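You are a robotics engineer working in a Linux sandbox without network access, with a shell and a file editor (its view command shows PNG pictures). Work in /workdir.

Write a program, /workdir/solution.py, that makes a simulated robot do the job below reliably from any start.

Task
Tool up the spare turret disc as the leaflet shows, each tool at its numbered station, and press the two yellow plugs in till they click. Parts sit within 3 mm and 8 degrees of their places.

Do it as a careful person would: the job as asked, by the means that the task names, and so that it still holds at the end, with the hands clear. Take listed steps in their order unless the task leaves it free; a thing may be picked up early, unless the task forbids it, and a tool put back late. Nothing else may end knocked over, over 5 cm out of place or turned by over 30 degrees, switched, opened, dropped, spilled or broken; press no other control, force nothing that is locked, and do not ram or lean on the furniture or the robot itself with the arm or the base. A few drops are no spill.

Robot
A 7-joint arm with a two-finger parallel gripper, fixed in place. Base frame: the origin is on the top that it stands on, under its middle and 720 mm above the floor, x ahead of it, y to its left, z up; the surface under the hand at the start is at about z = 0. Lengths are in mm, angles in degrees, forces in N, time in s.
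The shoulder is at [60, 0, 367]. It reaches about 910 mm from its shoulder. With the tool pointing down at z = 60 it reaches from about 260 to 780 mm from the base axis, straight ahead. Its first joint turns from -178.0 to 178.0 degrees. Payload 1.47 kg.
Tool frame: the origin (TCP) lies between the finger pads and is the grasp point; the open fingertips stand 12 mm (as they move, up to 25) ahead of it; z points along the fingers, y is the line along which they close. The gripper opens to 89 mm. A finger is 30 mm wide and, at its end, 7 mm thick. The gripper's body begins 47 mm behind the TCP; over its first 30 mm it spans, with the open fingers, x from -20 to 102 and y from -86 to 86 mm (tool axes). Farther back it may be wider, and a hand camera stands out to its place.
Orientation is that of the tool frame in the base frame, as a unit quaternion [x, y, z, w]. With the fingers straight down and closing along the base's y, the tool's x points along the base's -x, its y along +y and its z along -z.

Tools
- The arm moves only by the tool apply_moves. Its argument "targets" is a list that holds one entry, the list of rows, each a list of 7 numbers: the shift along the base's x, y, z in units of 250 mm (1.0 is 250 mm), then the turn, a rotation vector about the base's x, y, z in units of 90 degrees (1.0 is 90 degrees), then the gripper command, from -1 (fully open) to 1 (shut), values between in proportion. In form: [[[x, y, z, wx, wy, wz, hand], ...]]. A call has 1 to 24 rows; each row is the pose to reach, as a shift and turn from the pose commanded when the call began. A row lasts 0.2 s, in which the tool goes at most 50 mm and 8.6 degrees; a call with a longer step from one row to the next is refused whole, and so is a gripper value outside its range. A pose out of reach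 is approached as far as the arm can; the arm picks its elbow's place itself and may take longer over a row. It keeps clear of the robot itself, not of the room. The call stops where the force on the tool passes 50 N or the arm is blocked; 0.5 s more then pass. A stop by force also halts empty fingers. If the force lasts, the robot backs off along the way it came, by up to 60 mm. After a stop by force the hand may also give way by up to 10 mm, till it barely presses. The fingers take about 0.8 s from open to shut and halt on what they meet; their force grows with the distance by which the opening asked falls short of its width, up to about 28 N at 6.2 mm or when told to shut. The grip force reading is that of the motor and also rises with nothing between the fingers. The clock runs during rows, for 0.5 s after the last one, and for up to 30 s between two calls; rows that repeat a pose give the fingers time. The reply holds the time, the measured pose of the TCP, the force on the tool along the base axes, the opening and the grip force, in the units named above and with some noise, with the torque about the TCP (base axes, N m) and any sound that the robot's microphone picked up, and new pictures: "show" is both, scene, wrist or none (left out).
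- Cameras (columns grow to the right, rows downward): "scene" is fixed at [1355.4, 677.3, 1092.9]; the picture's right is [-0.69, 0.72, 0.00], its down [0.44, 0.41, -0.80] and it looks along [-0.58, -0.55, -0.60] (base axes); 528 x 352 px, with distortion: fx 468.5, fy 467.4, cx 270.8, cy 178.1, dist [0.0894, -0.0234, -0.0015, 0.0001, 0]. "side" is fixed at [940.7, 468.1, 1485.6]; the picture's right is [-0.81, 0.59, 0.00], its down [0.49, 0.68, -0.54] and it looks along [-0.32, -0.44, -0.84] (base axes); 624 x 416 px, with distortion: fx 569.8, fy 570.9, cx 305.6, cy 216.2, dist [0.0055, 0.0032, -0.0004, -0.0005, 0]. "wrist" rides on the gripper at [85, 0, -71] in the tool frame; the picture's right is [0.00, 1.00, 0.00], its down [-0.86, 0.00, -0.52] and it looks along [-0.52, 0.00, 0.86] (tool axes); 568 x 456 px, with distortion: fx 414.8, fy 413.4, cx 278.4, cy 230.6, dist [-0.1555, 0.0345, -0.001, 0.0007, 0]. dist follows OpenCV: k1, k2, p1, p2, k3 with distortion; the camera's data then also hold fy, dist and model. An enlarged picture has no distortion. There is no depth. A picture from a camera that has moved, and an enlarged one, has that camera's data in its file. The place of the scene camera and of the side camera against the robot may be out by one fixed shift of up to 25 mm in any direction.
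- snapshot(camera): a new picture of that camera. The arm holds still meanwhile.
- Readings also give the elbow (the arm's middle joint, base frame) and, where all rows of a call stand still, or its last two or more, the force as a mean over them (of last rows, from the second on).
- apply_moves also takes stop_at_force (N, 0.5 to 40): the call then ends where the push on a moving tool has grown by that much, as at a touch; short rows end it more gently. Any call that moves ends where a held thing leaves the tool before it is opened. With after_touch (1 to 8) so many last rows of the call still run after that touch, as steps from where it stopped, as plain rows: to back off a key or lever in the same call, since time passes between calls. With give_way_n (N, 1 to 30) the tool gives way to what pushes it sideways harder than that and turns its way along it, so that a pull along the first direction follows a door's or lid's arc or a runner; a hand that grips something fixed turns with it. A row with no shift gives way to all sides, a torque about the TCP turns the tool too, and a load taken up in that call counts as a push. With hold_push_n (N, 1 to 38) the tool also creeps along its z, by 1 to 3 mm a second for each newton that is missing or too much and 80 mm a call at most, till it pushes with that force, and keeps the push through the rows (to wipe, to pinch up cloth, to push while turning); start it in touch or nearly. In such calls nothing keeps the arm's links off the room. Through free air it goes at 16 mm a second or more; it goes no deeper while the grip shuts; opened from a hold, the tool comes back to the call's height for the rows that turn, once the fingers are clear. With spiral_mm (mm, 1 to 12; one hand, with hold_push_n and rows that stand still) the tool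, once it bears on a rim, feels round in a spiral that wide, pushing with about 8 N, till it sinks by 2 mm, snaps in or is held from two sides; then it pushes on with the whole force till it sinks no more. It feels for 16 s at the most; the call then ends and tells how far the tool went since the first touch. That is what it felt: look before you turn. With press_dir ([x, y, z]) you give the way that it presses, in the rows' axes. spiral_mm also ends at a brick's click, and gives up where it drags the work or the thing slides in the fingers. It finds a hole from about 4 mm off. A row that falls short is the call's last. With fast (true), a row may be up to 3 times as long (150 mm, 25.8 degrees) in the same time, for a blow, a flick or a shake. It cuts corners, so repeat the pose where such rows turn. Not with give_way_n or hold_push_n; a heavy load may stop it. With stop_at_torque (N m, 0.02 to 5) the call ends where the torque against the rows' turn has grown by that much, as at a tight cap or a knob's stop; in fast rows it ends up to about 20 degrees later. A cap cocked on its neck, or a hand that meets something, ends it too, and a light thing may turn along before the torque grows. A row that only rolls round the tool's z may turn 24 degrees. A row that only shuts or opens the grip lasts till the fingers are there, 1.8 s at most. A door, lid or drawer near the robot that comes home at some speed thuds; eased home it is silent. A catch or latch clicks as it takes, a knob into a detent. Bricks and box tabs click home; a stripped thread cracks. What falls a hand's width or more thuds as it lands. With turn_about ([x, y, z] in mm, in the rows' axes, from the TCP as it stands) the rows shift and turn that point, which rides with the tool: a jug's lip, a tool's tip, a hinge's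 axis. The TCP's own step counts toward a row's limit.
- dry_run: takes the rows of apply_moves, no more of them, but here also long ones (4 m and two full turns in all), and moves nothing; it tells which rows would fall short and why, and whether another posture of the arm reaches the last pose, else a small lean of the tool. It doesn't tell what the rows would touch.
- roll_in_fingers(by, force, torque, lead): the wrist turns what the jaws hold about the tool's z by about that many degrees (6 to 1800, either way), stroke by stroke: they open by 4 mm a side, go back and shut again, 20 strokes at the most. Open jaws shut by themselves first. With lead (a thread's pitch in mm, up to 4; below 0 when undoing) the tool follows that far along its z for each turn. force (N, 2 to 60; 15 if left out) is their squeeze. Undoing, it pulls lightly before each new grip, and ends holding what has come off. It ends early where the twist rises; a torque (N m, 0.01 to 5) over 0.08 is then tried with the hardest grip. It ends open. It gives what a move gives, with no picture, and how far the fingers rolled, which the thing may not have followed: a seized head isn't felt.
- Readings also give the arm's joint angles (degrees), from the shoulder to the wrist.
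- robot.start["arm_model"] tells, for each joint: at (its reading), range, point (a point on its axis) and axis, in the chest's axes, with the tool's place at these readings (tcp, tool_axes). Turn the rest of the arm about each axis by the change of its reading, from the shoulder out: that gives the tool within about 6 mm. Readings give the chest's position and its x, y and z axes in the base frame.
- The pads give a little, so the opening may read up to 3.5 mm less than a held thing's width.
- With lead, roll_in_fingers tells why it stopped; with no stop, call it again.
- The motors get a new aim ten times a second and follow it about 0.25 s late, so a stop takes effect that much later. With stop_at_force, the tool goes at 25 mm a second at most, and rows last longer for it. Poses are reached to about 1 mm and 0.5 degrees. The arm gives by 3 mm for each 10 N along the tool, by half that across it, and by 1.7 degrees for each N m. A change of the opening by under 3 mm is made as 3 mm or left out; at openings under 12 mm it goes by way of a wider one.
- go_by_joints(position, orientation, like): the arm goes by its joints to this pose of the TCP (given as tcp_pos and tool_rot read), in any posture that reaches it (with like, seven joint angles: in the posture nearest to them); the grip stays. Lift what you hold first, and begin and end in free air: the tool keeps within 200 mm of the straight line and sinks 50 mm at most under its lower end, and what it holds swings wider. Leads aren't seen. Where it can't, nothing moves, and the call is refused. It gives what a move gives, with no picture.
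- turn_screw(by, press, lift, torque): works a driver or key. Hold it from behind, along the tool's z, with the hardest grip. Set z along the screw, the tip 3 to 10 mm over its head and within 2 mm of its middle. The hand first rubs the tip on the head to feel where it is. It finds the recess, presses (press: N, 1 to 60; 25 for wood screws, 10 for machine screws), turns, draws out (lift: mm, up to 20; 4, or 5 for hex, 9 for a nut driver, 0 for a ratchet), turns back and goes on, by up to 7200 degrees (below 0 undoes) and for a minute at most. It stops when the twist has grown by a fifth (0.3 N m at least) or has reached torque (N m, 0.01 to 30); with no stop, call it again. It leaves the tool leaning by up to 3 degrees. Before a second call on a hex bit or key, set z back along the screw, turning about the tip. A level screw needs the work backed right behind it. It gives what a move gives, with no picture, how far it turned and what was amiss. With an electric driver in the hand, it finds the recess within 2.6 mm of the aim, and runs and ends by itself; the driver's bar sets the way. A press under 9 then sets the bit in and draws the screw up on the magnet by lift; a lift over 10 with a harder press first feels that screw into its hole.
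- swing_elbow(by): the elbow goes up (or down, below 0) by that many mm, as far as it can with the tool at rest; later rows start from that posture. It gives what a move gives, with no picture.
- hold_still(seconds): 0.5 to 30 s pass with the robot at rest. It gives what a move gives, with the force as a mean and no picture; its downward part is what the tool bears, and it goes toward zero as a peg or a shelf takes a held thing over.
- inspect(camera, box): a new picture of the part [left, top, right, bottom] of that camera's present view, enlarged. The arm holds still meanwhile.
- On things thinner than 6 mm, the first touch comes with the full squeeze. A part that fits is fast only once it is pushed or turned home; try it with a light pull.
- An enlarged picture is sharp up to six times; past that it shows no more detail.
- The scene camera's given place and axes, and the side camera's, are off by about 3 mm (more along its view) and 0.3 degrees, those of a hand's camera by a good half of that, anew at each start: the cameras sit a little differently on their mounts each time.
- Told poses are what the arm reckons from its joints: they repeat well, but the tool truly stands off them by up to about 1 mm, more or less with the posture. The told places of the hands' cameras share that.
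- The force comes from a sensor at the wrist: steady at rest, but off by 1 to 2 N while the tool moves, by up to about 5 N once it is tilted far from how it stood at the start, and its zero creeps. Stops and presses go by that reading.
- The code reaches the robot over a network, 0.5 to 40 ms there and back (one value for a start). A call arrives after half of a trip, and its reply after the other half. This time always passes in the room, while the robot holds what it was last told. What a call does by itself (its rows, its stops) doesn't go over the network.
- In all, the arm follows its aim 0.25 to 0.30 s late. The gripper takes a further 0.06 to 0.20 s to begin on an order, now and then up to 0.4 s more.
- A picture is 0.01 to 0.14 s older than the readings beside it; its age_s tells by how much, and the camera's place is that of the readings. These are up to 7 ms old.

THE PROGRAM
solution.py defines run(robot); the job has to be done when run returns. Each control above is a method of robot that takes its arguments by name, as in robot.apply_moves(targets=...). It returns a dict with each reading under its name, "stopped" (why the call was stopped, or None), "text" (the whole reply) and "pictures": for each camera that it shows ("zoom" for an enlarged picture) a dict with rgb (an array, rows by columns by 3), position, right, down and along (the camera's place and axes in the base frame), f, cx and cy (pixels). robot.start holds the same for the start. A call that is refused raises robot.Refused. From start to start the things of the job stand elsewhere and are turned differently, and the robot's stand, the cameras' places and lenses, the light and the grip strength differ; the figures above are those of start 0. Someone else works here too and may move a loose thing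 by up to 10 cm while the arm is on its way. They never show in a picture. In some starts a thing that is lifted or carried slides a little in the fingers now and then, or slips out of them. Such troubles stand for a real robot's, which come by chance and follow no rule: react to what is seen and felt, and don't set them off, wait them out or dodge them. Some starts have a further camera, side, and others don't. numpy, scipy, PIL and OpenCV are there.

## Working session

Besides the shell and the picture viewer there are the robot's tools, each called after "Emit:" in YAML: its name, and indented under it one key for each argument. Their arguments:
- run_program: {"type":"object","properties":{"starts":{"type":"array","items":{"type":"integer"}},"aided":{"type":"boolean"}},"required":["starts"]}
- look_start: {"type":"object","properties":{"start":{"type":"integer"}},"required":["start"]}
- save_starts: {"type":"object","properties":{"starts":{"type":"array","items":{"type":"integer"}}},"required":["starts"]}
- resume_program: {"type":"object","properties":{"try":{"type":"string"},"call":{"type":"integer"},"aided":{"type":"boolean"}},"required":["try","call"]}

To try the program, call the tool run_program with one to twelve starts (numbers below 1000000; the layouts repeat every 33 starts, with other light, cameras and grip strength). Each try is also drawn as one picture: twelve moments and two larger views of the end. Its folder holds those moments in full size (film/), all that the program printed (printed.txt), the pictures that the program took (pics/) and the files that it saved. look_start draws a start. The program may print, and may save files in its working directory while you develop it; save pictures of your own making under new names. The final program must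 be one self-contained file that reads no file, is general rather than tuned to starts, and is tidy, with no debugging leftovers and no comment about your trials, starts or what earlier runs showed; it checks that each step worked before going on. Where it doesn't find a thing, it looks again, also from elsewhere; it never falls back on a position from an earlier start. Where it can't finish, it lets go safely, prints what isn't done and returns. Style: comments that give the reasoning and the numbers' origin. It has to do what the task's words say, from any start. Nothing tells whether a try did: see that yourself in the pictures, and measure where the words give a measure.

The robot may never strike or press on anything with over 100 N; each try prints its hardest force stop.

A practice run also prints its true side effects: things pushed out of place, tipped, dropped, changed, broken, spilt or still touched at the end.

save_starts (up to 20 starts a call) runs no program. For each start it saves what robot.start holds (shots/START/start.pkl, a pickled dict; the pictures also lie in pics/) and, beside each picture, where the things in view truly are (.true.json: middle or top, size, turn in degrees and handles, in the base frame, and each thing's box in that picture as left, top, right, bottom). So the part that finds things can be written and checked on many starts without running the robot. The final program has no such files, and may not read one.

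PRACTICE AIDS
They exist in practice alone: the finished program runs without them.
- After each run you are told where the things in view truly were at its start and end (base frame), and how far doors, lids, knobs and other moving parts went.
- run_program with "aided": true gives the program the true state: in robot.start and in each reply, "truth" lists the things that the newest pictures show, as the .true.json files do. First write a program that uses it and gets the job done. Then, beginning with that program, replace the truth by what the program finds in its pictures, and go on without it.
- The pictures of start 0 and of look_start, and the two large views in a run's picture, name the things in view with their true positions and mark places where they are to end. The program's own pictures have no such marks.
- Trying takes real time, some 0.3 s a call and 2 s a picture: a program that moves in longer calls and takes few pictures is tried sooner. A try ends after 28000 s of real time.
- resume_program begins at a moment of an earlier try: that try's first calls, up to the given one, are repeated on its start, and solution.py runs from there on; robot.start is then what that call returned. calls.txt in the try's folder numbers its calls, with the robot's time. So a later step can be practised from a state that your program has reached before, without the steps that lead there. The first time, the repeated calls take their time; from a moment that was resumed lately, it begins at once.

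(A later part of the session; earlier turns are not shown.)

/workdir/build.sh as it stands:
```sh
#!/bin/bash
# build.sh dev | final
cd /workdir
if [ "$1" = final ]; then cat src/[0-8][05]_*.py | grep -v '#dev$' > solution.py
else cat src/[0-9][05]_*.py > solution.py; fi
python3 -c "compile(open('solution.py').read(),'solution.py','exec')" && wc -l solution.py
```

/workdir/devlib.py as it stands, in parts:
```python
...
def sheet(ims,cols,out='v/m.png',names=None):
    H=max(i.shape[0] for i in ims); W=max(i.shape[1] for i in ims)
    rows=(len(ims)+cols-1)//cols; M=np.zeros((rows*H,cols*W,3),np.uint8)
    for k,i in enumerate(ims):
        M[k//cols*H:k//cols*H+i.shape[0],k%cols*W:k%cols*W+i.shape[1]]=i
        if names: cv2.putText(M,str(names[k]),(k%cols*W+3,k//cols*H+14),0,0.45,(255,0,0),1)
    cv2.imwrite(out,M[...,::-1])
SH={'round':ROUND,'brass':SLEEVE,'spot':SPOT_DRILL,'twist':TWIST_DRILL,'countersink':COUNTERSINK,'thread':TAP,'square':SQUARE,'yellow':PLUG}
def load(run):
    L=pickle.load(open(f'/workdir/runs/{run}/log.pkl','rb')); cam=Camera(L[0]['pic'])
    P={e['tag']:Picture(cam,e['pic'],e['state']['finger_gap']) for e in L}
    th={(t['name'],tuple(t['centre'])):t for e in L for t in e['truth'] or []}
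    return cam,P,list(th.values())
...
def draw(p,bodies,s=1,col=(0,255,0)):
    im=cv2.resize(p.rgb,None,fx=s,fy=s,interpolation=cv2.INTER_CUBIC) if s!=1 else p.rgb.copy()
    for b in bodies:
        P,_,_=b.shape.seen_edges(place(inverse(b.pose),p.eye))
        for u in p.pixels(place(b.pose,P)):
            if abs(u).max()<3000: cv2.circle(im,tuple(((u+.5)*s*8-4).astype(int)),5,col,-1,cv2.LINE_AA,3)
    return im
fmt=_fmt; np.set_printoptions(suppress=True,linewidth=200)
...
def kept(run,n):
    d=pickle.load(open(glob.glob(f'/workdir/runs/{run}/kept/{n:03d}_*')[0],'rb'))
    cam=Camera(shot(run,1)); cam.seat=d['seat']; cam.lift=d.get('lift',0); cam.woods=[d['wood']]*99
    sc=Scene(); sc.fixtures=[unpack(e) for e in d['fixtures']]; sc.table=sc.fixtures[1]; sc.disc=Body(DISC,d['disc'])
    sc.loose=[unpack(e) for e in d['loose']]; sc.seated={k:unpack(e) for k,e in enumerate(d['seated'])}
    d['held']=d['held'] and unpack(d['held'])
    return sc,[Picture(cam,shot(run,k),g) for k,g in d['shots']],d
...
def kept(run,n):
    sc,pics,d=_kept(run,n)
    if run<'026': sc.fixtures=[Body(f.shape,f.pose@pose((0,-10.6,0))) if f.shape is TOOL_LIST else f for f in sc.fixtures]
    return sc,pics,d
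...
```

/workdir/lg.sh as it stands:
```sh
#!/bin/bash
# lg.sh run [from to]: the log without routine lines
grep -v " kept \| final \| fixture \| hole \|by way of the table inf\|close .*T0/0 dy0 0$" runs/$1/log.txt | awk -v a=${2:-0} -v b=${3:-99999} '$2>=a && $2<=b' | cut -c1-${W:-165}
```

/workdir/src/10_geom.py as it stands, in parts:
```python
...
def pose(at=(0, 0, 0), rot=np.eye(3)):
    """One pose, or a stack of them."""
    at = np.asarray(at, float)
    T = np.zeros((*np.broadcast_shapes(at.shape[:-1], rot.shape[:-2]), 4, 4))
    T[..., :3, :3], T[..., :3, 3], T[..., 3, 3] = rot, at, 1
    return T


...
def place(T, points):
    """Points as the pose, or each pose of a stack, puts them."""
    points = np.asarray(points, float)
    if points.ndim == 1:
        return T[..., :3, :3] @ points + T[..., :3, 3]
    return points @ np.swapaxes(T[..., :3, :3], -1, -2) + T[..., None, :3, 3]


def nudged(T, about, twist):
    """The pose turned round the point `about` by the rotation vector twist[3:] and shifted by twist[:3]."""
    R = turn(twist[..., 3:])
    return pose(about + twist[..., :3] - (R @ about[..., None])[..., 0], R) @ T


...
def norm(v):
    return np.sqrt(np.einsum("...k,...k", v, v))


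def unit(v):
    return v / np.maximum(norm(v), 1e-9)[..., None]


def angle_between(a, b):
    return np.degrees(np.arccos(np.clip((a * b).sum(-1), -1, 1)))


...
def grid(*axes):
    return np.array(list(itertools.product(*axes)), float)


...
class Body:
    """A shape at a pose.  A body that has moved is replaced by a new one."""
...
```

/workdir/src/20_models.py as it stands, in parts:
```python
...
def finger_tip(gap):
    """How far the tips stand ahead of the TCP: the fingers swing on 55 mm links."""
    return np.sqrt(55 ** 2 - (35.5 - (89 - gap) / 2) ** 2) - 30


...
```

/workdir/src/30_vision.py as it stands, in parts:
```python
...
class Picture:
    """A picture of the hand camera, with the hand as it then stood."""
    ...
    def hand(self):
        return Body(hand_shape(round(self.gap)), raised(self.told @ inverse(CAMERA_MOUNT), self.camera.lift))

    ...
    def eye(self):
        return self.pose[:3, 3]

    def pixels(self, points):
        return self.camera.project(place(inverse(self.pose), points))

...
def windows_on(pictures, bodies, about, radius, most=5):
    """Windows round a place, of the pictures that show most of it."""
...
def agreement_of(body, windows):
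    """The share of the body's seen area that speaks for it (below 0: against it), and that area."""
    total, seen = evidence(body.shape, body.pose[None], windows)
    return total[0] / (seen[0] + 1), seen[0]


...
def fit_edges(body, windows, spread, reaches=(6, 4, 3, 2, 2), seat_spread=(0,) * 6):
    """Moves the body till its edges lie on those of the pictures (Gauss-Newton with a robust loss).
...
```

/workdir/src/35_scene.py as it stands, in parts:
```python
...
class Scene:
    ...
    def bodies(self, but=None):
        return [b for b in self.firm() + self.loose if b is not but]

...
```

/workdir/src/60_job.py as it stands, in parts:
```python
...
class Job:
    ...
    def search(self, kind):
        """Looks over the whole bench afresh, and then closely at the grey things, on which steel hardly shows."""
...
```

```bash
cd /workdir && W=220 ./lg.sh 047_start144 590 640 | grep -v "close" | tail -22; cat > solution.py <<'E'
import numpy as np
def run(robot):
    def tell(r):
        print(r.get("time"), r.get("tcp_pos"), r.get("tool_rot"), r.get("finger_gap"), [t for t in r.get("truth") or [] if "twist" in t["name"] or "sleeve" in t["name"] and t["centre"][0]<200])
    tell(robot.apply_moves(targets=[[[0,0,0,0,0,0,1]]], show="wrist"))
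E
```

```text
396  590.2 aim [-0.3 -1.0] short 0.00 
397  595.0 left 0.41 brass [340.0, -230.0, 77.0] y109 T0 round [340.0, -230.0, 52.0] y-58 T0 thread[339.0, -230.0, 156.0] y-96 T0
400  597.7 after True 0.87 446.09 brass [339.0, -231.0, 77.0] y108 T0 round [340.0, -230.0, 52.0] y-58 T0 thread[339.0, -230.0, 107.0] y-97 T0
400  597.7 ==== twist drill at station 3
405  602.2 direct 1.03
405  602.2 grasp 12 [0.4 -0.0 76.3] lean 15.00 15.00 gap 30.00 30.00 short 0.00 [-88 4 -0 163 -0 28 -0] [-66 -6 0 160 -2 41 -4]
407  606.1 forearm -82.94 [-86 4 -2 163 0 28 -0] [2 0 -2 -0 0 0 -0]
408  606.1 hover [-0.1 -0.1 0.0] 0.68 0.71 558.14 twist [69.0, -236.0, 66.0] y180 T0
411  611.6 gap 12.00 [-0.2 -0.0 -0.1]
415  615.4 held (0.65 (0.00 0.00)) choice 0 1.00 moved [0.1 0.1 -0.4] 0.51 ERR [1.0 0.1 0.9] T0/1
417  618.5 held (0.71 (0.44 35.25)) choice 0 1.00 moved [-0.0 0.0 -0.1] 0.12 ERR [0.1 0.3 1.4] T0/0
418  620.0 aim [0.2 -0.7] short 0.00 
419  624.8 left 0.72 round [160.0, -230.0, 52.0] y144 T0 twist [159.0, -230.0, 165.0] y-152 T0 brass [160.0, -230.0, 77.0] y-101 T0
422  627.5 after True 0.69 142.60 round [160.0, -230.0, 52.0] y144 T0 twist [159.0, -230.0, 117.0] y-152 T0 brass [160.0, -230.0, 77.0] y-100 T0
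423  629.0 higher 19.39 [1.0 1.0] 0.00
430  639.3 end: real 858.37 cpu 100.23 MB 218
```

Emit:
resume_program:
  try: "046_start144"
  call: 428
  aided: true

```text
start 144: the program ran to its end; ended at 645 s after 1 calls; force stops 0; side effects: turret drill is still touched; picture: runs/048_start144/film.png
truly, at the start (base frame, mm): round tool holder middle [436.0, -160.0, 38.0], turned 180.0 degrees; brass reducing sleeve middle [262.0, -83.0, 19.0], turned -145.0 degrees; round tool holder middle [331.0, -9.0, 32.0], turned -154.0 degrees; brass reducing sleeve middle [-63.0, -386.0, 19.0], turned 47.0 degrees; twist drill middle [69.0, -236.0, 66.0], turned 180.0 degrees; round tool holder middle [418.0, 0.0, 32.0], turned 72.0 degrees; countersink middle [91.0, -305.0, 44.0], turned -120.0 degrees; round tool holder middle [531.0, -439.0, 32.0], turned -38.0 degrees; brass reducing sleeve middle [20.0, -406.0, 19.0], turned 4.0 degrees; thread tap middle [13.0, -236.0, 56.0], turned 180.0 degrees; square turning holder middle [417.0, -358.0, 18.0], turned -63.0 degrees; square turning holder middle [752.0, -265.0, 33.0], turned 72.0 degrees; yellow blanking plug middle [568.0, -240.0, 39.0], turned 180.0 degrees; yellow blanking plug middle [634.0, -240.0, 39.0], turned 180.0 degrees
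truly, at the end (base frame, mm): round tool holder middle [160.0, -230.0, 52.0], turned 135.0 degrees; brass reducing sleeve middle [250.0, -321.0, 77.0], turned -113.0 degrees; spot drill middle [249.0, -140.0, 96.0], turned -82.0 degrees; round tool holder middle [250.0, -140.0, 52.0], turned -169.0 degrees; brass reducing sleeve middle [249.0, -140.0, 77.0], turned 129.0 degrees; twist drill middle [160.0, -231.0, 205.0], turned -153.0 degrees; round tool holder middle [250.0, -320.0, 52.0], turned 45.0 degrees; brass reducing sleeve middle [159.0, -230.0, 77.0], turned -96.0 degrees; countersink middle [250.0, -321.0, 100.0], turned -97.0 degrees; round tool holder middle [340.0, -230.0, 52.0], turned -57.0 degrees; brass reducing sleeve middle [340.0, -231.0, 77.0], turned 63.0 degrees; thread tap middle [340.0, -231.0, 107.0], turned -93.0 degrees; square turning holder middle [324.0, -304.0, 53.0], turned -45.0 degrees; square turning holder middle [176.0, -156.0, 53.0], turned 135.0 degrees; yellow blanking plug middle [314.0, -166.0, 53.0], turned 170.0 degrees; yellow blanking plug middle [186.0, -294.0, 53.0], turned 141.0 degrees
644.7 [160.5, -231.0, 220.3] [0.86, -0.494, -0.11, -0.064] 12.0 [{'name': 'twist drill', 'centre': [160.0, -231.0, 205.0], 'size': [12.0, 12.0, 121.0], 'yaw': -153.0, 'tilt': 0, 'foot_top_z': [145.0, 266.0]}, {'name': 'brass reducing sleeve', 'centre': [159.0, -230.0, 77.0], 'size': [28.0, 28.0, 38.0], 'yaw': -96.0, 'tilt': 0, 'foot_top_z': [58.0, 96.0]}]
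```

```bash
cd /workdir && ./build.sh dev; grep "kept.*held" runs/047_start144/log.txt | tail -2; grep -v '#dev$' src/30_vision.py | sed -n '/^def windows_on/,$p' | sed -n 1,175p
```

```text
2349 solution.py
415  615.4 kept 84 held pics [119]
417  618.5 kept 85 held pics [120]
def windows_on(pictures, bodies, about, radius, most=5):
    """Windows round a place, of the pictures that show most of it."""
    def shown(picture):
        ball = picture.pixels(about + 0.5 * radius * DIRECTIONS)
        return ((ball > 0) & (ball < picture.rgb.shape[1::-1])).all(1).mean()

    nearest = sorted((p for p in pictures if shown(p) > 0.25), key=lambda p: norm(p.eye - about))
    windows = [Window(picture, bodies, about, radius) for picture in nearest[:most + 4]]
    core = about + 0.4 * radius * DIRECTIONS
    core[:, 2] = abs(core[:, 2])

    def worth(window):
        index, shows = window.look_up(place(inverse(window.picture.pose), core))
        return (shows & window.telling[index]).mean() / norm(window.picture.eye - about)

    return sorted(windows, key=worth, reverse=True)[:most]


def evidence(shape, poses, windows, every=1):
    """For each pose: the area (mm2, summed over the windows) that speaks for it less the area that
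    speaks against it, and the whole area that was in view."""
    points, normals, paints, areas = shape.skin
    points, normals, paints = points[::every], normals[::every], paints[::every]
    total, seen = np.zeros((2, len(poses)))
    back = inverse(poses)
    for window in windows:
        eye = place(back, window.picture.eye)
        facing = (eye @ normals.T - (points * normals).sum(1)) / norm(eye - shape.middle)[:, None]
        shown = areas[((eye - shape.middle) @ DIRECTIONS.T).argmax(1), ::every] * np.maximum(facing, 0) * every
        some = np.flatnonzero(shown > 0)
        k, j = np.divmod(some, len(points))
        seen_at = place(inverse(window.picture.pose) @ poses, points).reshape(-1, 3).take(some, axis=0)
        index, shows = window.look_up(seen_at)
        weight = shown.take(some) * (window.range / norm(seen_at)) ** 2 * (shows & window.telling[index])
        total += np.bincount(k, weight * window.gain[paints[j], index], len(poses))
        seen += np.bincount(k, weight, len(poses))
    return total, seen


def agreement_of(body, windows):
    """The share of the body's seen area that speaks for it (below 0: against it), and that area."""
    total, seen = evidence(body.shape, body.pose[None], windows)
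    return total[0] / (seen[0] + 1), seen[0]


def merit(total, seen):
    """Evidence, with a bonus where next to nothing speaks against it; else the pose that covers the most would win."""
    return total * np.clip(total / (seen + 1), 0.75, 1)


def as_matrix(spread):
    return np.diag(spread) if np.ndim(spread) == 1 else spread


def climb(shape, seeds, windows, spread, settle=lambda poses: poses, oddness=lambda poses: 0):
    """Random hill climbing from several poses at once, in ever smaller steps; the weaker ones drop out.

    `spread` is the first size of the steps (see fit_edges); `settle` sets poses down.
    Returns the best pose, its evidence, and the share of its area that agrees.
    """
    random = np.random.default_rng(0)
    for size in np.geomspace(1, 0.12, 9):
        steps = random.normal(size=(len(seeds), 28, 6)) * size
        steps[:, 0] = 0
        steps[:, 1:10, 3:] = 0
        steps = steps @ as_matrix(spread).T
        tries = settle(nudged(seeds[:, None], place(seeds, shape.middle)[:, None], steps).reshape(-1, 4, 4))
        total, seen = evidence(shape, tries, windows, 2 if size > 0.4 else 1)
        total -= oddness(tries) * abs(total)
        merits = merit(total, seen)
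        best = merits.reshape(len(seeds), -1).argmax(1) + 28 * np.arange(len(seeds))
        best = best[np.argsort(-merits[best])][:max(2, len(seeds) * 3 // 4)]
        seeds = tries[best]
    return seeds[0], total[best[0]], total[best[0]] / (seen[best[0]] + 1)


def edge_terms(body, window, reach):
    """Matches the body's edges to colour steps up to `reach` pixels to their side.

    Returns for each edge point the pixels that it should move, how clear that step is, how much edge it
    stands for, its place in the camera's frame, and how many pixels a shift by 1 mm along each axis is worth.
    """
    picture, project = window.picture, window.picture.camera.project
    points, ways, lengths = body.shape.seen_edges(place(inverse(body.pose), picture.eye))
    to_camera = inverse(picture.pose) @ body.pose
    points, ways = place(to_camera, points), ways @ to_camera[:3, :3].T
    pixels = project(points)
    along = project(points + 0.1 * ways) - pixels
    across = unit(along)[:, ::-1] * [1, -1]
    keep = np.ones(len(points), bool)
    for side in (-1, 1):  # both sides of the edge must be clear of the fingers and of nearer things
        aside = np.column_stack([across, 0 * lengths]) * points[:, 2:] * side * (reach + 2) / picture.camera.f[0]
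        keep &= window.look_up((points + aside) * (1 - 8 / points[:, 2:]))[1]
    keep &= window.look_up(points)[1]
    points, pixels, across, spans = points[keep], pixels[keep], across[keep], (10 * norm(along) * lengths)[keep]
    if not keep.any():
        return spans, spans, spans, points, points
    steps = np.arange(-reach - 1.5, reach + 1.6, 0.5)
    spots, beside = pixels[:, None] + steps[:, None] * across[:, None], across[:, None, ::-1] * [1, -1]
    profile = np.mean([picture.sample(spots + k * beside) for k in (-1, 0, 1)], axis=0)
    rise, steps = norm(profile[:, 2:] - profile[:, :-2]), steps[2:-2]
    before, here, after = rise[:, :-2], rise[:, 1:-1], rise[:, 2:]
    contrast = here * (here >= before) * (here >= after) / (profile[:, 2:-2].mean(-1) + 40)
    best = np.arange(len(rise)), (np.minimum(contrast, 0.18) * np.exp(-(steps / (0.85 * reach)) ** 2)).argmax(1)
    bend = np.minimum(before[best] - 2 * here[best] + after[best], -1e-6)
    moves = steps[best[1]] + np.clip(0.25 * (before[best] - after[best]) / bend, -0.25, 0.25)
    rates = np.column_stack([((project(points + 0.1 * axis) - pixels) * across).sum(1) * 10 for axis in (X, Y, Z)])
    return moves, np.clip((contrast[best] - 0.02) / 0.07, 0, 1), np.minimum(spans / 4, 1), points, rates


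def fit_edges(body, windows, spread, reaches=(6, 4, 3, 2, 2), seat_spread=(0,) * 6):
    """Moves the body till its edges lie on those of the pictures (Gauss-Newton with a robust loss).

    `spread` is how far it is expected to move along and about the base's axes, or a 6x6 matrix
    whose columns are such moves.  With `seat_spread` the camera's seat is corrected as well.
    Returns the fitted body, the share of its edges that match a clear step, and how many points those are.
    """
    camera = windows[0].picture.camera
    freedom = np.zeros((12, 12))
    freedom[:6, :6] = as_matrix(spread)
    freedom[6:, 6:] = as_matrix(seat_spread)
    gone = np.zeros(12)
    for reach in reaches:
        terms = []
        for window in windows:
            *found, points, rates = edge_terms(body, window, reach)
            R = window.picture.pose[:3, :3]
            levers = place(window.picture.pose, points) - body.middle
            terms.append(np.column_stack([*found, rates @ R.T, np.radians(np.cross(levers, rates @ R.T)),
                                          -rates, -np.radians(np.cross(points, rates))]))
        terms = np.vstack(terms)
        (moves, clear, sizes), J = terms[:, :3].T, terms[:, 3:] @ freedom
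        step = np.zeros(12)
        for _ in range(6):
            # Neighbouring points err alike, so each counts as a measurement good to 1.5 pixels only.
            trust = clear * sizes / (1 + ((moves - J @ step) / (0.3 * reach)) ** 2) / 1.5 ** 2
            step = np.linalg.solve(J.T @ (J * trust[:, None]) + np.eye(12), J.T @ (trust * moves) - gone)
        gone += step
        twist = freedom @ step
        body = Body(body.shape, nudged(body.pose, body.middle, twist[:6]))
        camera.seat = camera.seat @ pose(twist[6:9], turn(twist[9:]))
    matches = (clear * sizes) @ (abs(moves - J @ step) < 0.8)
    return body, matches / (sizes.sum() + 1), matches


def seat_camera(pictures, body, windows_for):
    """Finds how the camera truly sits on the hand, and returns the body fitted with that.

    The open fingers tell its shift.  A body seen with the hand turned several ways tells its tilt.
    """
    camera, pads = pictures[0].camera, open_pads()

    def from_pads(picture, seat):
        camera.seat = seat
        _, _, matches = fit_edges(Body(pads, picture.hand.pose), [Window(picture, [])], np.zeros(6),
                                  (16, 12, 8, 5, 3, 2), (3, 3, 6, 0, 0, 0))
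        return matches, camera.seat

    # From a start that is far off, the fit may settle on one finger alone.
    starts = pose(grid((-3, 0, 3), (-2, 2), (-5, 0, 5)))
    _, rough = max(map(from_pads, itertools.cycle(pictures), starts), key=lambda fit: fit[0])
    camera.seat = np.median([from_pads(picture, rough)[1] for picture in pictures], axis=0)
    # It is tilted about the finger tips, which so stay where they were seen, by about the told 0.3 degrees.
    tips, tilts = place(inverse(CAMERA_MOUNT), (-15, 0, 10)), np.zeros((6, 6))
    tilts[:, 3:] = 0.3 * np.vstack([np.radians(np.cross(tips, np.eye(3))).T, np.eye(3)])
    return fit_edges(body, windows_for(), (3, 3, 1, 0, 0, 2), (10, 8, 6, 4, 3, 2, 2), tilts)[0]


def plan_view(windows, cells, heights, paints):
    """For each paint and height, the mean gain over a grid of places."""
    points = np.float32([np.dstack([cells, np.full(cells.shape[:2], height)]) for height in heights])
    total, count = np.zeros((len(paints), *points.shape[:-1]), np.float32), np.full(points.shape[:-1], 0.7, np.float32)
    for window in windows:
        for k, layer in enumerate(points):
            index, shows = window.look_up(place(inverse(window.picture.pose), layer))
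```

```bash
cd /workdir && cat > t65.py <<'E'
from devlib import *
sc,pics,d=kept('047_start144',84); cam=pics[0].camera
def pic(n):
    j=json.load(open(f'runs/046_start144/pics/{n}_wrist.json')); j['rgb']=cv2.imread(f'runs/046_start144/pics/{n}_wrist.png')[...,::-1].copy(); return Picture(cam,j,12)
p=pic(473); tool=p.hand.pose; held=d['held']; kind=held.shape; expected=tool@held.pose
print('expected',place(expected,kind.middle),angle_between(expected[:3,2],Z), 'hand',tool[:3,3])
middle,axis=place(expected,kind.middle),tool[:3,1]
windows=windows_on([p],sc.bodies(),middle-15*Z,kind.radius+35)
pinch=place(tool,(finger_tip(12)-12)*Z)
slide=np.concatenate([unit(axis*axis[2]-Z),np.zeros(3)]); swung=np.concatenate([np.radians(np.cross(axis,middle-pinch)),axis])
play=np.kron(np.eye(2),tool[:3,:3])[:,:4]*(0.8,0.4,0.8,0.3); slack=np.column_stack([play,1.5*slide,2*swung])
R=[]
for down,angle in grid(np.arange(0,60,4),(0,-6,6,-13,13,-22,22)):
    g=Body(kind,nudged(pose(down*slide[:3])@expected,pinch,np.append(np.zeros(3),angle*axis)))
    part,matched,matches=fit_edges(g,windows,slack,(7,5,3,2))
    px=norm(p.pixels(part.pose[:3,3])-p.pixels(expected[:3,3])); unseen=down>4 and px<5
    h=1.27+(down+abs(angle))/250+unseen if R else 1; a=agreement_of(part,windows)
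    R.append(((matches+15)*(1+a[0])/h,down,angle,matched,matches,a,px,(part.pose-expected)[:3,3],part))
print(fmt(R[0][:-1]))
for r in sorted(R,key=lambda r:-r[0])[:8]: print(fmt(r[:-1]))
best=max(R,key=lambda r:r[0])[-1]
w=windows[0]; tel=w.telling.reshape(w.size[::-1]); 
ims=[draw(p,[b],4)[520:1600,800:1440] for b in (R[0][-1],best)]
full=np.zeros((456,568,3),np.uint8); full[w.cut]=tel[...,None]*255; ims.append(cv2.resize(cv2.dilate(full,np.ones((w.stride,w.stride))),None,fx=4,fy=4)[520:1600,800:1440])
sheet([cv2.resize(i,None,fx=.6,fy=.6,interpolation=cv2.INTER_AREA) for i in ims],3)
E
python3 t65.py
```

```text
expected [ 159.90715141 -230.46023328  205.61958209] 0.19069710776322868 hand [ 160.18667722 -230.96997274  221.35126451]
(57.35 0.00 0.00 0.65 42.35 (0.00 0.00) 1.06 [0.4 -0.2 -0.1])
(78.84 28.00 -13.00 0.49 44.74 (0.89 8.31) 6.18 [-9.8 15.7 -27.4])
(77.27 4.00 0.00 0.56 39.59 (0.82 4.57) 5.78 [0.1 0.3 -3.8])
(73.68 8.00 0.00 0.51 36.09 (0.88 7.19) 7.21 [-1.0 1.8 -7.1])
(72.34 20.00 -6.00 0.53 45.59 (0.64 9.14) 6.89 [-5.8 9.6 -18.7])
(70.39 16.00 -6.00 0.52 36.75 (0.85 5.54) 5.95 [-4.8 7.8 -15.4])
(67.89 12.00 -6.00 0.48 34.05 (0.86 6.02) 5.56 [-3.7 6.0 -12.4])
(65.99 4.00 -6.00 0.51 33.55 (0.78 3.56) 0.63 [-2.0 3.4 -5.3])
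(65.86 32.00 -13.00 0.39 35.67 (0.88 7.66) 6.34 [-10.8 17.5 -30.2])
```

View /workdir/v/m.png

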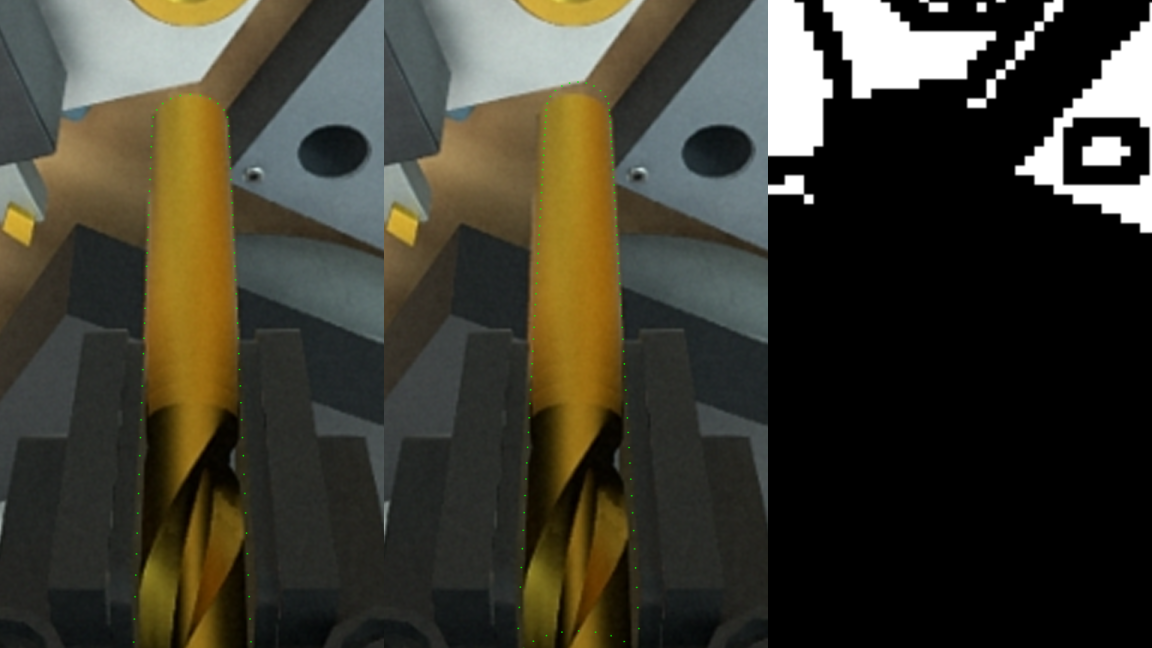

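```bash
cd /workdir && cat > t66.py <<'E'
# in-hand fits: all guesses of the pictures with a small area or a changed pose, for trying out scores
from devlib import *
import re
out=[]; part_no,parts=int(sys.argv[1]),2
jobs=[]
for r in sorted(glob.glob('runs/03[0-9]_*')+glob.glob('runs/04*')):
    if not os.path.exists(r+'/log.txt'): continue
    last=None
    for l in open(r+'/log.txt'):
        w=l.split()
        if len(w)>3 and w[2]=='kept': last=int(w[3])
        m=re.search(r'held \((\S+) \((\S+) (\S+)\)\) choice (\d+)',l)
        if m and 'T' in l.split('ERR')[1] and float(m[1])<=0.8 and (int(m[4]) or float(m[3])<150 or float(m[2])<0.4): jobs.append((r[5:],last,int(m[4])))
print(len(jobs),sum(j[2]>0 for j in jobs),flush=True)
for run,n,choice in jobs[part_no::parts]:
    try: sc,pics,d=kept(run,n)
    except Exception as e: continue
    p=pics[0]; tool=p.hand.pose; held=d['held']; kind=held.shape; expected=tool@held.pose
    middle,axis=place(expected,kind.middle),tool[:3,1]
    th=[t for t in d['truth'] if SH.get(t['name'].split()[0]) is kind and norm(middle-t['centre'])<60]
    if not th: continue
    t=min(th,key=lambda t:norm(middle-t['centre']))
    windows=windows_on([p],sc.bodies(),middle-15*Z,kind.radius+35)
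    pinch=place(tool,(finger_tip(p.gap)-12)*Z)
    slide=np.concatenate([unit(axis*axis[2]-Z),np.zeros(3)]); swung=np.concatenate([np.radians(np.cross(axis,middle-pinch)),axis])
    play=np.kron(np.eye(2),tool[:3,:3])[:,:4]*(0.8,0.4,0.8,0.3); slack=np.column_stack([play,1.5*slide,2*swung])
    tips=place(tool,grid((-15,15),[0],[finger_tip(p.gap)])); left=max(place(expected,kind.corners)[:,2].max()-tips[:,2].min(),1)
    R=[]
    for down,angle in [*grid(np.arange(0,left,4),(0,-6,6,-13,13,-22,22,-33,33)),*grid([0],(-45,45,-60,60,-75,75))]:
        g=Body(kind,nudged(pose(down*slide[:3])@expected,pinch,np.append(np.zeros(3),angle*axis)))
        part,matched,matches=fit_edges(g,windows,slack,(7,5,3,2))
        px=norm(p.pixels(part.pose[:3,3])-p.pixels(expected[:3,3])); a=agreement_of(part,windows)
        R.append((down,angle,matched,matches,a[0],a[1],px,norm(part.middle-t['centre']),abs(angle_between(part.pose[:3,2],Z)-t['tilt'])))
    out.append((run,n,kind.name,np.array(R)))
pickle.dump(out,open(f'v/held{part_no}.pkl','wb'))
E
time (OMP_NUM_THREADS=1 python3 t66.py 0 & OMP_NUM_THREADS=1 python3 t66.py 1; wait)
```

```text
404 48
404 48
real	2m16.265s
user	4m24.940s
sys	0m1.924s
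```

```bash
cd /workdir && cat > t67.py <<'E'
import pickle,numpy as np
D=sum((pickle.load(open(f'v/held{k}.pkl','rb')) for k in (0,1)),[])
def choose(R,A0,prior,h0=1.27):
    down,angle,matched,matches,a,area,px,err,tilt=R.T
    h=h0+(down+abs(angle))/250+((down>4)&(px<5)); h[0]=1
    s=(matches+15)*(1+(a*(area+1)+prior*A0)/(area+A0))/h
    return s.argmax(), s
def bad(r): return r[7]>3.5 or r[8]>4
print(len(D),'first bad',sum(bad(R[0]) for *_,R in D))
for A0,prior in((1,0),(50,0),(100,0),(200,0),(50,.3),(100,.3),(200,.3),(100,.5),(200,.5),(100,.7),(300,.5)):
    res=[(run,n,k,R,*choose(R,A0,prior)) for run,n,k,R in D]
    false=[x for x in res if not bad(x[3][0]) and bad(x[3][x[4]])]; missed=[x for x in res if bad(x[3][0]) and bad(x[3][x[4]])]
    margins=np.array([max(s[k] for k in range(len(R)) if bad(R[k]))/max(s[k] for k in range(len(R)) if not bad(R[k])) for *_,R,c,s in res if any(bad(r) for r in R) and not all(bad(r) for r in R) and not bad(R[0])])
    print(A0,prior,'false',len(false),'missed',len(missed),'near',(margins>.9).sum(),(margins>.8).sum(), [(x[0],x[1]) for x in false][:6])
    if A0==1 or (A0,prior)==(100,.5):
        for run,n,k,R,c,s in missed: print('    ',run,n,k,R[0,[2,3,4,5,7,8]].round(2),R[c].round(1),'best',R[R[:,7].argmin()].round(1)) if A0==100 else None
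E
python3 t67.py | cut -c1-250
```

```text
404 first bad 43
1 0 false 5 missed 27 near 10 40 [('042_start99', 95), ('030_start56', 55), ('033_start59', 28), ('040_start115', 18), ('043_start92', 26)]
50 0 false 4 missed 27 near 6 32 [('042_start99', 95), ('030_start56', 55), ('033_start59', 28), ('040_start115', 18)]
100 0 false 4 missed 27 near 6 32 [('042_start99', 95), ('030_start56', 55), ('033_start59', 28), ('040_start115', 18)]
200 0 false 4 missed 26 near 6 33 [('042_start99', 95), ('030_start56', 55), ('033_start59', 28), ('040_start115', 18)]
50 0.3 false 4 missed 27 near 7 32 [('042_start99', 95), ('030_start56', 55), ('033_start59', 28), ('040_start115', 18)]
100 0.3 false 4 missed 27 near 7 32 [('042_start99', 95), ('030_start56', 55), ('033_start59', 28), ('040_start115', 18)]
200 0.3 false 4 missed 27 near 7 32 [('042_start99', 95), ('030_start56', 55), ('033_start59', 28), ('040_start115', 18)]
100 0.5 false 4 missed 27 near 7 32 [('042_start99', 95), ('030_start56', 55), ('033_start59', 28), ('040_start115', 18)]
     030_start50 100 spot drill [  0.58  38.42   0.     0.     5.4  176.83] [  0.    0.    0.6  38.4   0.    0.    1.8   5.4 176.8] best [  4.   -6.    0.5  33.1   0.    0.    1.6   1.7 173.1]
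     030_start50 172 spot drill [4.500e-01 2.600e+01 3.600e-01 4.581e+02 4.030e+00 1.798e+02] [0.000e+00 0.000e+00 4.000e-01 2.600e+01 4.000e-01 4.581e+02 1.100e+00
 4.000e+00 1.798e+02] best [4.000e+00 0.000e+00 3.000e-01 1.900e+01 4.000e-01 4.487e+02 2.600e+00
 1.500e+00 1.785e+02]
     030_start51 4 spot drill [2.8000e-01 1.6110e+01 3.7000e-01 9.4864e+02 2.8880e+01 1.4400e+00] [0.000e+00 0.000e+00 3.000e-01 1.610e+01 4.000e-01 9.486e+02 9.000e-01
 2.890e+01 1.400e+00] best [8.000e+00 3.300e+01 1.000e-01 9.800e+00 6.000e-01 9.244e+02 4.240e+01
 1.760e+01 3.140e+01]
     030_start51 114 spot drill [2.6000e-01 1.6810e+01 7.0000e-01 7.9141e+02 4.1300e+00 1.8800e+00] [4.00e+00 1.30e+01 4.00e-01 3.11e+01 7.00e-01 7.04e+02 2.40e+01 5.80e+00
 1.39e+01] best [ 0.000e+00 -1.300e+01  1.000e-01  9.500e+00  6.000e-01  8.254e+02
  2.360e+01  2.100e+00  9.900e+00]
     030_start55 123 twist drill [  0.68  36.91   0.91  68.64   2.21 179.74] [  0.    0.    0.7  36.9   0.9  68.6   0.6   2.2 179.7] best [  0.    6.    0.3  18.2   0.4  94.   11.9   0.6 174.2]
     032_start55 35 round holder [2.00000e-01 3.17800e+01 1.20000e-01 1.15264e+03 1.47400e+01 7.46700e+01] [ 0.0000e+00 -7.5000e+01  3.0000e-01  5.4400e+01  7.0000e-01  1.1333e+03
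  9.9100e+01  7.1000e+00  1.9000e+00] best [ 1.20e+01 -3.30e+01  2.00e-01  2.81e+01  5.00e-01  1.01e+03  2.95e+01
  9.00e-01  4.02e+01]
     032_start55 37 round holder [1.7000e-01 2.7260e+01 2.3000e-01 1.0806e+03 1.5130e+01 7.4580e+01] [ 0.0000e+00 -7.5000e+01  3.0000e-01  5.1700e+01  7.0000e-01  1.2188e+03
  1.0310e+02  8.1000e+00  2.4000e+00] best [ 1.2000e+01 -3.3000e+01  1.0000e-01  1.7700e+01  5.0000e-01  1.0556e+03
  2.5700e+01  1.6000e+00  4.2000e+01]
     032_start55 50 round holder [1.10000e-01 1.70900e+01 1.30000e-01 1.04014e+03 1.29800e+01 7.05200e+01] [ 0.000e+00 -7.500e+01  3.000e-01  4.910e+01  7.000e-01  1.421e+03
  1.038e+02  8.000e+00  4.800e+00] best [ 1.2000e+01 -2.2000e+01  1.0000e-01  1.7200e+01  2.0000e-01  1.1264e+03
  1.8700e+01  1.9000e+00  4.8400e+01]
     032_start55 52 round holder [1.20000e-01 1.76000e+01 1.20000e-01 1.08242e+03 1.24800e+01 7.32100e+01] [ 3.600e+01 -1.300e+01  2.000e-01  4.220e+01  8.000e-01  9.061e+02
  2.650e+01  2.500e+01  6.360e+01] best [ 1.200e+01 -2.200e+01  1.000e-01  1.160e+01  3.000e-01  1.178e+03
  1.720e+01  1.600e+00  5.150e+01]
     032_start55 54 round holder [1.40000e-01 2.17000e+01 1.30000e-01 1.39776e+03 1.14400e+01 7.73700e+01] [3.6000e+01 0.0000e+00 3.0000e-01 5.3700e+01 8.0000e-01 1.3215e+03
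 4.6200e+01 2.3700e+01 7.6300e+01] best [1.2000e+01 0.0000e+00 1.0000e-01 1.5200e+01 2.0000e-01 1.5506e+03
 1.8400e+01 1.8000e+00 7.7200e+01]
     032_start55 119 spot drill [2.4000e-01 1.4080e+01 2.7000e-01 3.2959e+02 1.3200e+00 2.5290e+01] [  4.  -22.    0.5  29.6   0.7 227.9  40.9   4.    3.3] best [ 0.000e+00 -6.000e+00  3.000e-01  1.710e+01  3.000e-01  3.357e+02
  7.500e+00  3.000e-01  2.110e+01]
     032_start58 39 round holder [9.00000e-02 1.66200e+01 2.30000e-01 1.49922e+03 9.00000e-01 2.98300e+01] [ 0.000e+00 -4.500e+01  5.000e-01  8.080e+01  8.000e-01  1.362e+03
  7.630e+01  5.300e+00  9.100e+00] best [0.0000e+00 0.0000e+00 1.0000e-01 1.6600e+01 2.0000e-01 1.4992e+03
 7.3000e+00 9.0000e-01 2.9800e+01]
     032_start58 89 spot drill [2.7000e-01 1.7140e+01 4.6000e-01 3.6593e+02 2.4300e+00 1.1070e+01] [  4.  -13.    0.6  38.8   0.7 283.   20.9   5.6   0.8] best [  0.   -6.    0.6  36.8   0.7 287.7  16.9   1.6   4.3]
     033_start59 167 countersink [4.1000e-01 5.3960e+01 2.9000e-01 9.1945e+02 4.1600e+00 2.7000e-01] [0.000e+00 0.000e+00 4.000e-01 5.400e+01 3.000e-01 9.195e+02 2.700e+00
 4.200e+00 3.000e-01] best [4.000e+00 0.000e+00 5.000e-01 6.120e+01 3.000e-01 8.649e+02 3.300e+00
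 1.500e+00 6.000e-01]
     042_start115 82 spot drill [ 0.55 33.22  0.65 63.5   3.89  0.47] [ 0.   0.   0.6 33.2  0.6 63.5  1.5  3.9  0.5] best [ 4.   0.   0.5 28.3  0.7 60.1  1.5  2.3  1.3]
     042_start59 55 round holder [ 0.51 56.84  0.    0.    3.82  1.46] [ 0.   0.   0.5 56.8  0.   0.   4.3  3.8  1.5] best [  0.  -22.    0.2  26.8  -1.   83.6  69.2   3.6  24.3]
     030_start50 101 spot drill [  0.6   40.27   0.     0.     4.87 178.82] [0.000e+00 0.000e+00 6.000e-01 4.030e+01 0.000e+00 0.000e+00 1.000e-01
 4.900e+00 1.788e+02] best [  4.    0.    0.5  31.9   0.    0.   10.2   1.  178.9]
     030_start55 124 twist drill [  0.71  38.4    0.8  110.99   2.03 179.56] [0.000e+00 0.000e+00 7.000e-01 3.840e+01 8.000e-01 1.110e+02 1.000e-01
 2.000e+00 1.796e+02] best [  0.    6.    0.4  21.7   0.8 135.5  15.4   0.9 173.8]
     032_start55 34 round holder [1.80000e-01 2.99500e+01 1.20000e-01 1.20203e+03 1.39700e+01 6.91200e+01] [ 0.000e+00 -7.500e+01  3.000e-01  5.580e+01  7.000e-01  1.228e+03
  9.570e+01  7.300e+00  2.900e+00] best [ 1.2000e+01 -3.3000e+01  2.0000e-01  2.8100e+01  3.0000e-01  1.0553e+03
  3.0700e+01  1.8000e+00  3.7500e+01]
     032_start55 36 round holder [2.0000e-01 3.2200e+01 2.4000e-01 9.9772e+02 1.4780e+01 7.4860e+01] [ 0.0000e+00 -7.5000e+01  3.0000e-01  5.0100e+01  7.0000e-01  1.2482e+03
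  9.9400e+01  6.5000e+00  1.2000e+00] best [ 1.200e+01 -3.300e+01  1.000e-01  2.090e+01  5.000e-01  9.008e+02
  2.500e+01  1.300e+00  4.230e+01]
     032_start55 38 round holder [1.70000e-01 2.54400e+01 1.10000e-01 1.36818e+03 1.49200e+01 7.56500e+01] [ 0.0000e+00 -7.5000e+01  3.0000e-01  5.6100e+01  7.0000e-01  1.4865e+03
  1.0240e+02  6.7000e+00  1.7000e+00] best [ 1.2000e+01 -3.3000e+01  1.0000e-01  2.2200e+01  4.0000e-01  1.3054e+03
  2.8400e+01  1.5000e+00  4.1700e+01]
     032_start55 51 round holder [1.20000e-01 1.76600e+01 1.90000e-01 1.09963e+03 1.37700e+01 6.88500e+01] [ 3.600e+01 -1.300e+01  3.000e-01  4.960e+01  7.000e-01  8.903e+02
  2.010e+01  2.370e+01  5.630e+01] best [ 1.200e+01 -1.300e+01  1.000e-01  1.220e+01  2.000e-01  1.203e+03
  2.500e+00  2.200e+00  5.700e+01]
     032_start55 53 round holder [1.70000e-01 2.54500e+01 4.00000e-02 1.23446e+03 1.25800e+01 7.25400e+01] [ 3.600e+01 -6.000e+00  3.000e-01  5.230e+01  8.000e-01  9.612e+02
  3.450e+01  2.360e+01  6.700e+01] best [ 1.2000e+01 -2.2000e+01  1.0000e-01  1.0000e+01  2.0000e-01  1.1614e+03
  1.7100e+01  2.3000e+00  5.1700e+01]
     032_start55 127 thread tap [2.6000e-01 2.4820e+01 4.7000e-01 4.7039e+02 2.7900e+00 1.8340e+01] [  0.  -13.    0.6  57.8   0.7 361.9  30.4   3.6   2.7] best [0.000e+00 2.200e+01 3.000e-01 3.060e+01 2.000e-01 5.356e+02 4.180e+01
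 7.000e-01 2.400e+00]
     032_start58 40 round holder [1.10000e-01 1.54700e+01 7.30000e-01 1.44384e+03 3.43000e+00 1.13200e+01] [ 0.0000e+00 -2.2000e+01  4.0000e-01  6.7500e+01  9.0000e-01  1.5067e+03
  3.2900e+01  4.8000e+00  8.2000e+00] best [0.0000e+00 1.3000e+01 1.0000e-01 1.7200e+01 6.0000e-01 1.5469e+03
 2.4100e+01 1.1000e+00 2.0000e-01]
     034_start68 19 square holder [4.80000e-01 6.66000e+01 9.30000e-01 2.11214e+03 4.62000e+00 1.00000e+00] [ 4.0000e+00 -1.3000e+01  6.0000e-01  1.0210e+02  1.0000e+00  2.0736e+03
  1.6800e+01  6.2000e+00  6.2000e+00] best [4.0000e+00 1.3000e+01 2.0000e-01 2.2800e+01 8.0000e-01 1.9295e+03
 2.2900e+01 1.4000e+00 1.0100e+01]
     041_start115 24 plug [2.800e-01 2.462e+01 4.300e-01 4.984e+02 4.130e+00 1.000e-01] [4.000e+00 0.000e+00 7.000e-01 6.390e+01 5.000e-01 5.821e+02 4.500e+00
 3.600e+00 1.000e-01] best [0.000e+00 6.000e+00 6.000e-01 5.500e+01 4.000e-01 5.952e+02 6.200e+00
 3.400e+00 4.000e-01]
200 0.5 false 4 missed 27 near 7 31 [('042_start99', 95), ('030_start56', 55), ('033_start59', 28), ('040_start115', 18)]
100 0.7 false 4 missed 27 near 7 31 [('042_start99', 95), ('030_start56', 55), ('033_start59', 28), ('040_start115', 18)]
300 0.5 false 4 missed 27 near 7 31 [('042_start99', 95), ('030_start56', 55), ('033_start59', 28), ('040_start115', 18)]
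```

```bash
cd /workdir && cat > t68.py <<'E'
exec(open('t67.py').read().split("print(len(D)")[0]); np.set_printoptions(suppress=True,linewidth=200,precision=2)
for run,n,k,R in D:
    c,s=choose(R,100,0)
    if not bad(R[0]) and all(bad(r) or 1 for r in R):
        B=[i for i in range(len(R)) if bad(R[i])]; G=[i for i in range(len(R)) if not bad(R[i])]
        if B and s[B].max()/s[G].max()>.9: b=B[s[B].argmax()]; print(run,n,k,'%.2f'%(s[b]/s[G].max()),R[0,2:],R[b])
print('true changes')
for run,n,k,R in D:
    c,s=choose(R,100,0)
    if bad(R[0]) and not bad(R[c]): print(run,n,k,'%.2f'%(s[c]/s[0]),R[0,[2,3,4,5,7]],R[c,:7])
E
python3 t68.py | cut -c1-210
```

```text
034_start61 14 square holder 0.92 [   0.42   75.34    0.78 2199.71    5.35    1.25    0.48] [   4.     -6.      0.53   95.15    0.78 2066.55    0.89    5.32    0.73]
042_start99 95 thread tap 1.24 [  0.4   43.23   0.2  130.6    0.64   3.23   1.37] [ 0.   -6.    0.6  58.72  0.94 76.31 15.6   0.98  4.63]
030_start56 55 square holder 1.00 [   0.54   58.67    0.49 1320.84    2.06    1.64    0.73] [   0.     -6.      0.53   85.46    0.43 1247.06    7.64    2.91    4.15]
033_start59 28 square holder 1.84 [  0.24  38.89   0.15 544.44   2.78   2.81   0.44] [  0.   -13.     0.51  82.74   0.64 410.09  16.12   3.89   2.12]
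040_start115 18 square holder 1.04 [  0.38  67.32   0.75 499.21   2.43   2.59   1.91] [  4.     0.     0.51  97.41   0.71 499.12   0.15   3.5    0.95]
042_start99 88 thread tap 0.95 [  0.46  37.14   0.88 831.58   0.91   1.86   1.04] [  8.    -6.     0.66  50.86   0.91 812.4    5.31   4.27   5.6 ]
true changes
030_start56 44 square holder 2.01 [   0.22   38.67    0.95 1516.81    6.14] [   8.      0.      0.62  122.96    0.98 1586.64   12.46]
032_start58 41 round holder 1.84 [   0.24   40.18    0.81 1726.15    7.22] [   8.      0.      0.69  110.07    0.92 1612.64   15.97]
033_start55 86 spot drill 1.03 [  0.36  24.07   0.59 272.35   4.53] [  0.    -6.     0.57  33.93   0.74 236.46  19.91]
034_start66 84 spot drill 1.09 [  0.35  20.55   0.57 406.01  22.87] [ 20.     0.     0.62  36.45   0.6  394.21  27.71]
034_start67 21 square holder 1.37 [   0.38   79.12    0.76 1834.14    5.48] [   4.      0.      0.66  138.08    0.91 1800.1    10.44]
040_start115 37 round holder 2.12 [   0.23   43.5     0.81 1540.67    4.53] [   4.      0.      0.71  136.39    0.91 1560.06    5.97]
041_start95 76 spot drill 1.17 [  0.35  21.71   0.68 383.72  28.8 ] [ 24.     0.     0.63  43.26   0.71 358.89  33.42]
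032_start55 98 sleeve 1.88 [  0.23  34.92   0.67 781.38   3.12] [  0.   -22.     0.62  98.07   0.92 706.88  24.87]
032_start58 32 round holder 1.71 [   0.24   41.32    0.54 1472.22    0.88] [   0.    -13.      0.59  105.14    0.64 1213.19   21.45]
034_start66 94 twist drill 1.26 [  0.43  25.99   0.88 206.1   23.25] [ 24.     0.     0.59  54.95   0.86 245.35  32.38]
035_start77 91 twist drill 1.06 [ 0.52 32.87  0.89 90.24 27.23] [24.    0.    0.63 57.74  0.84 74.23 34.08]
041_start115 45 round holder 1.86 [   0.25   49.06    0.77 1492.9     3.78] [   4.      0.      0.66  128.08    0.9  1543.81    4.61]
041_start95 14 square holder 1.14 [   0.52   94.84    0.9  1072.41    3.7 ] [   4.      0.      0.73  143.12    0.93 1094.46    2.67]
042_start99 14 square holder 1.50 [  0.36  71.21   0.86 915.69   3.84] [  4.     0.     0.73 148.29   0.91 902.91   7.36]
043_start59 50 round holder 1.47 [   0.32   60.74    0.86 1730.26    3.26] [   0.     -6.      0.67  123.96    0.93 1746.68    6.28]
043_start99 80 thread tap 1.44 [  0.39  41.6    0.58 366.23  23.13] [ 20.     0.     0.74  92.85   0.62 373.92  30.69]
```

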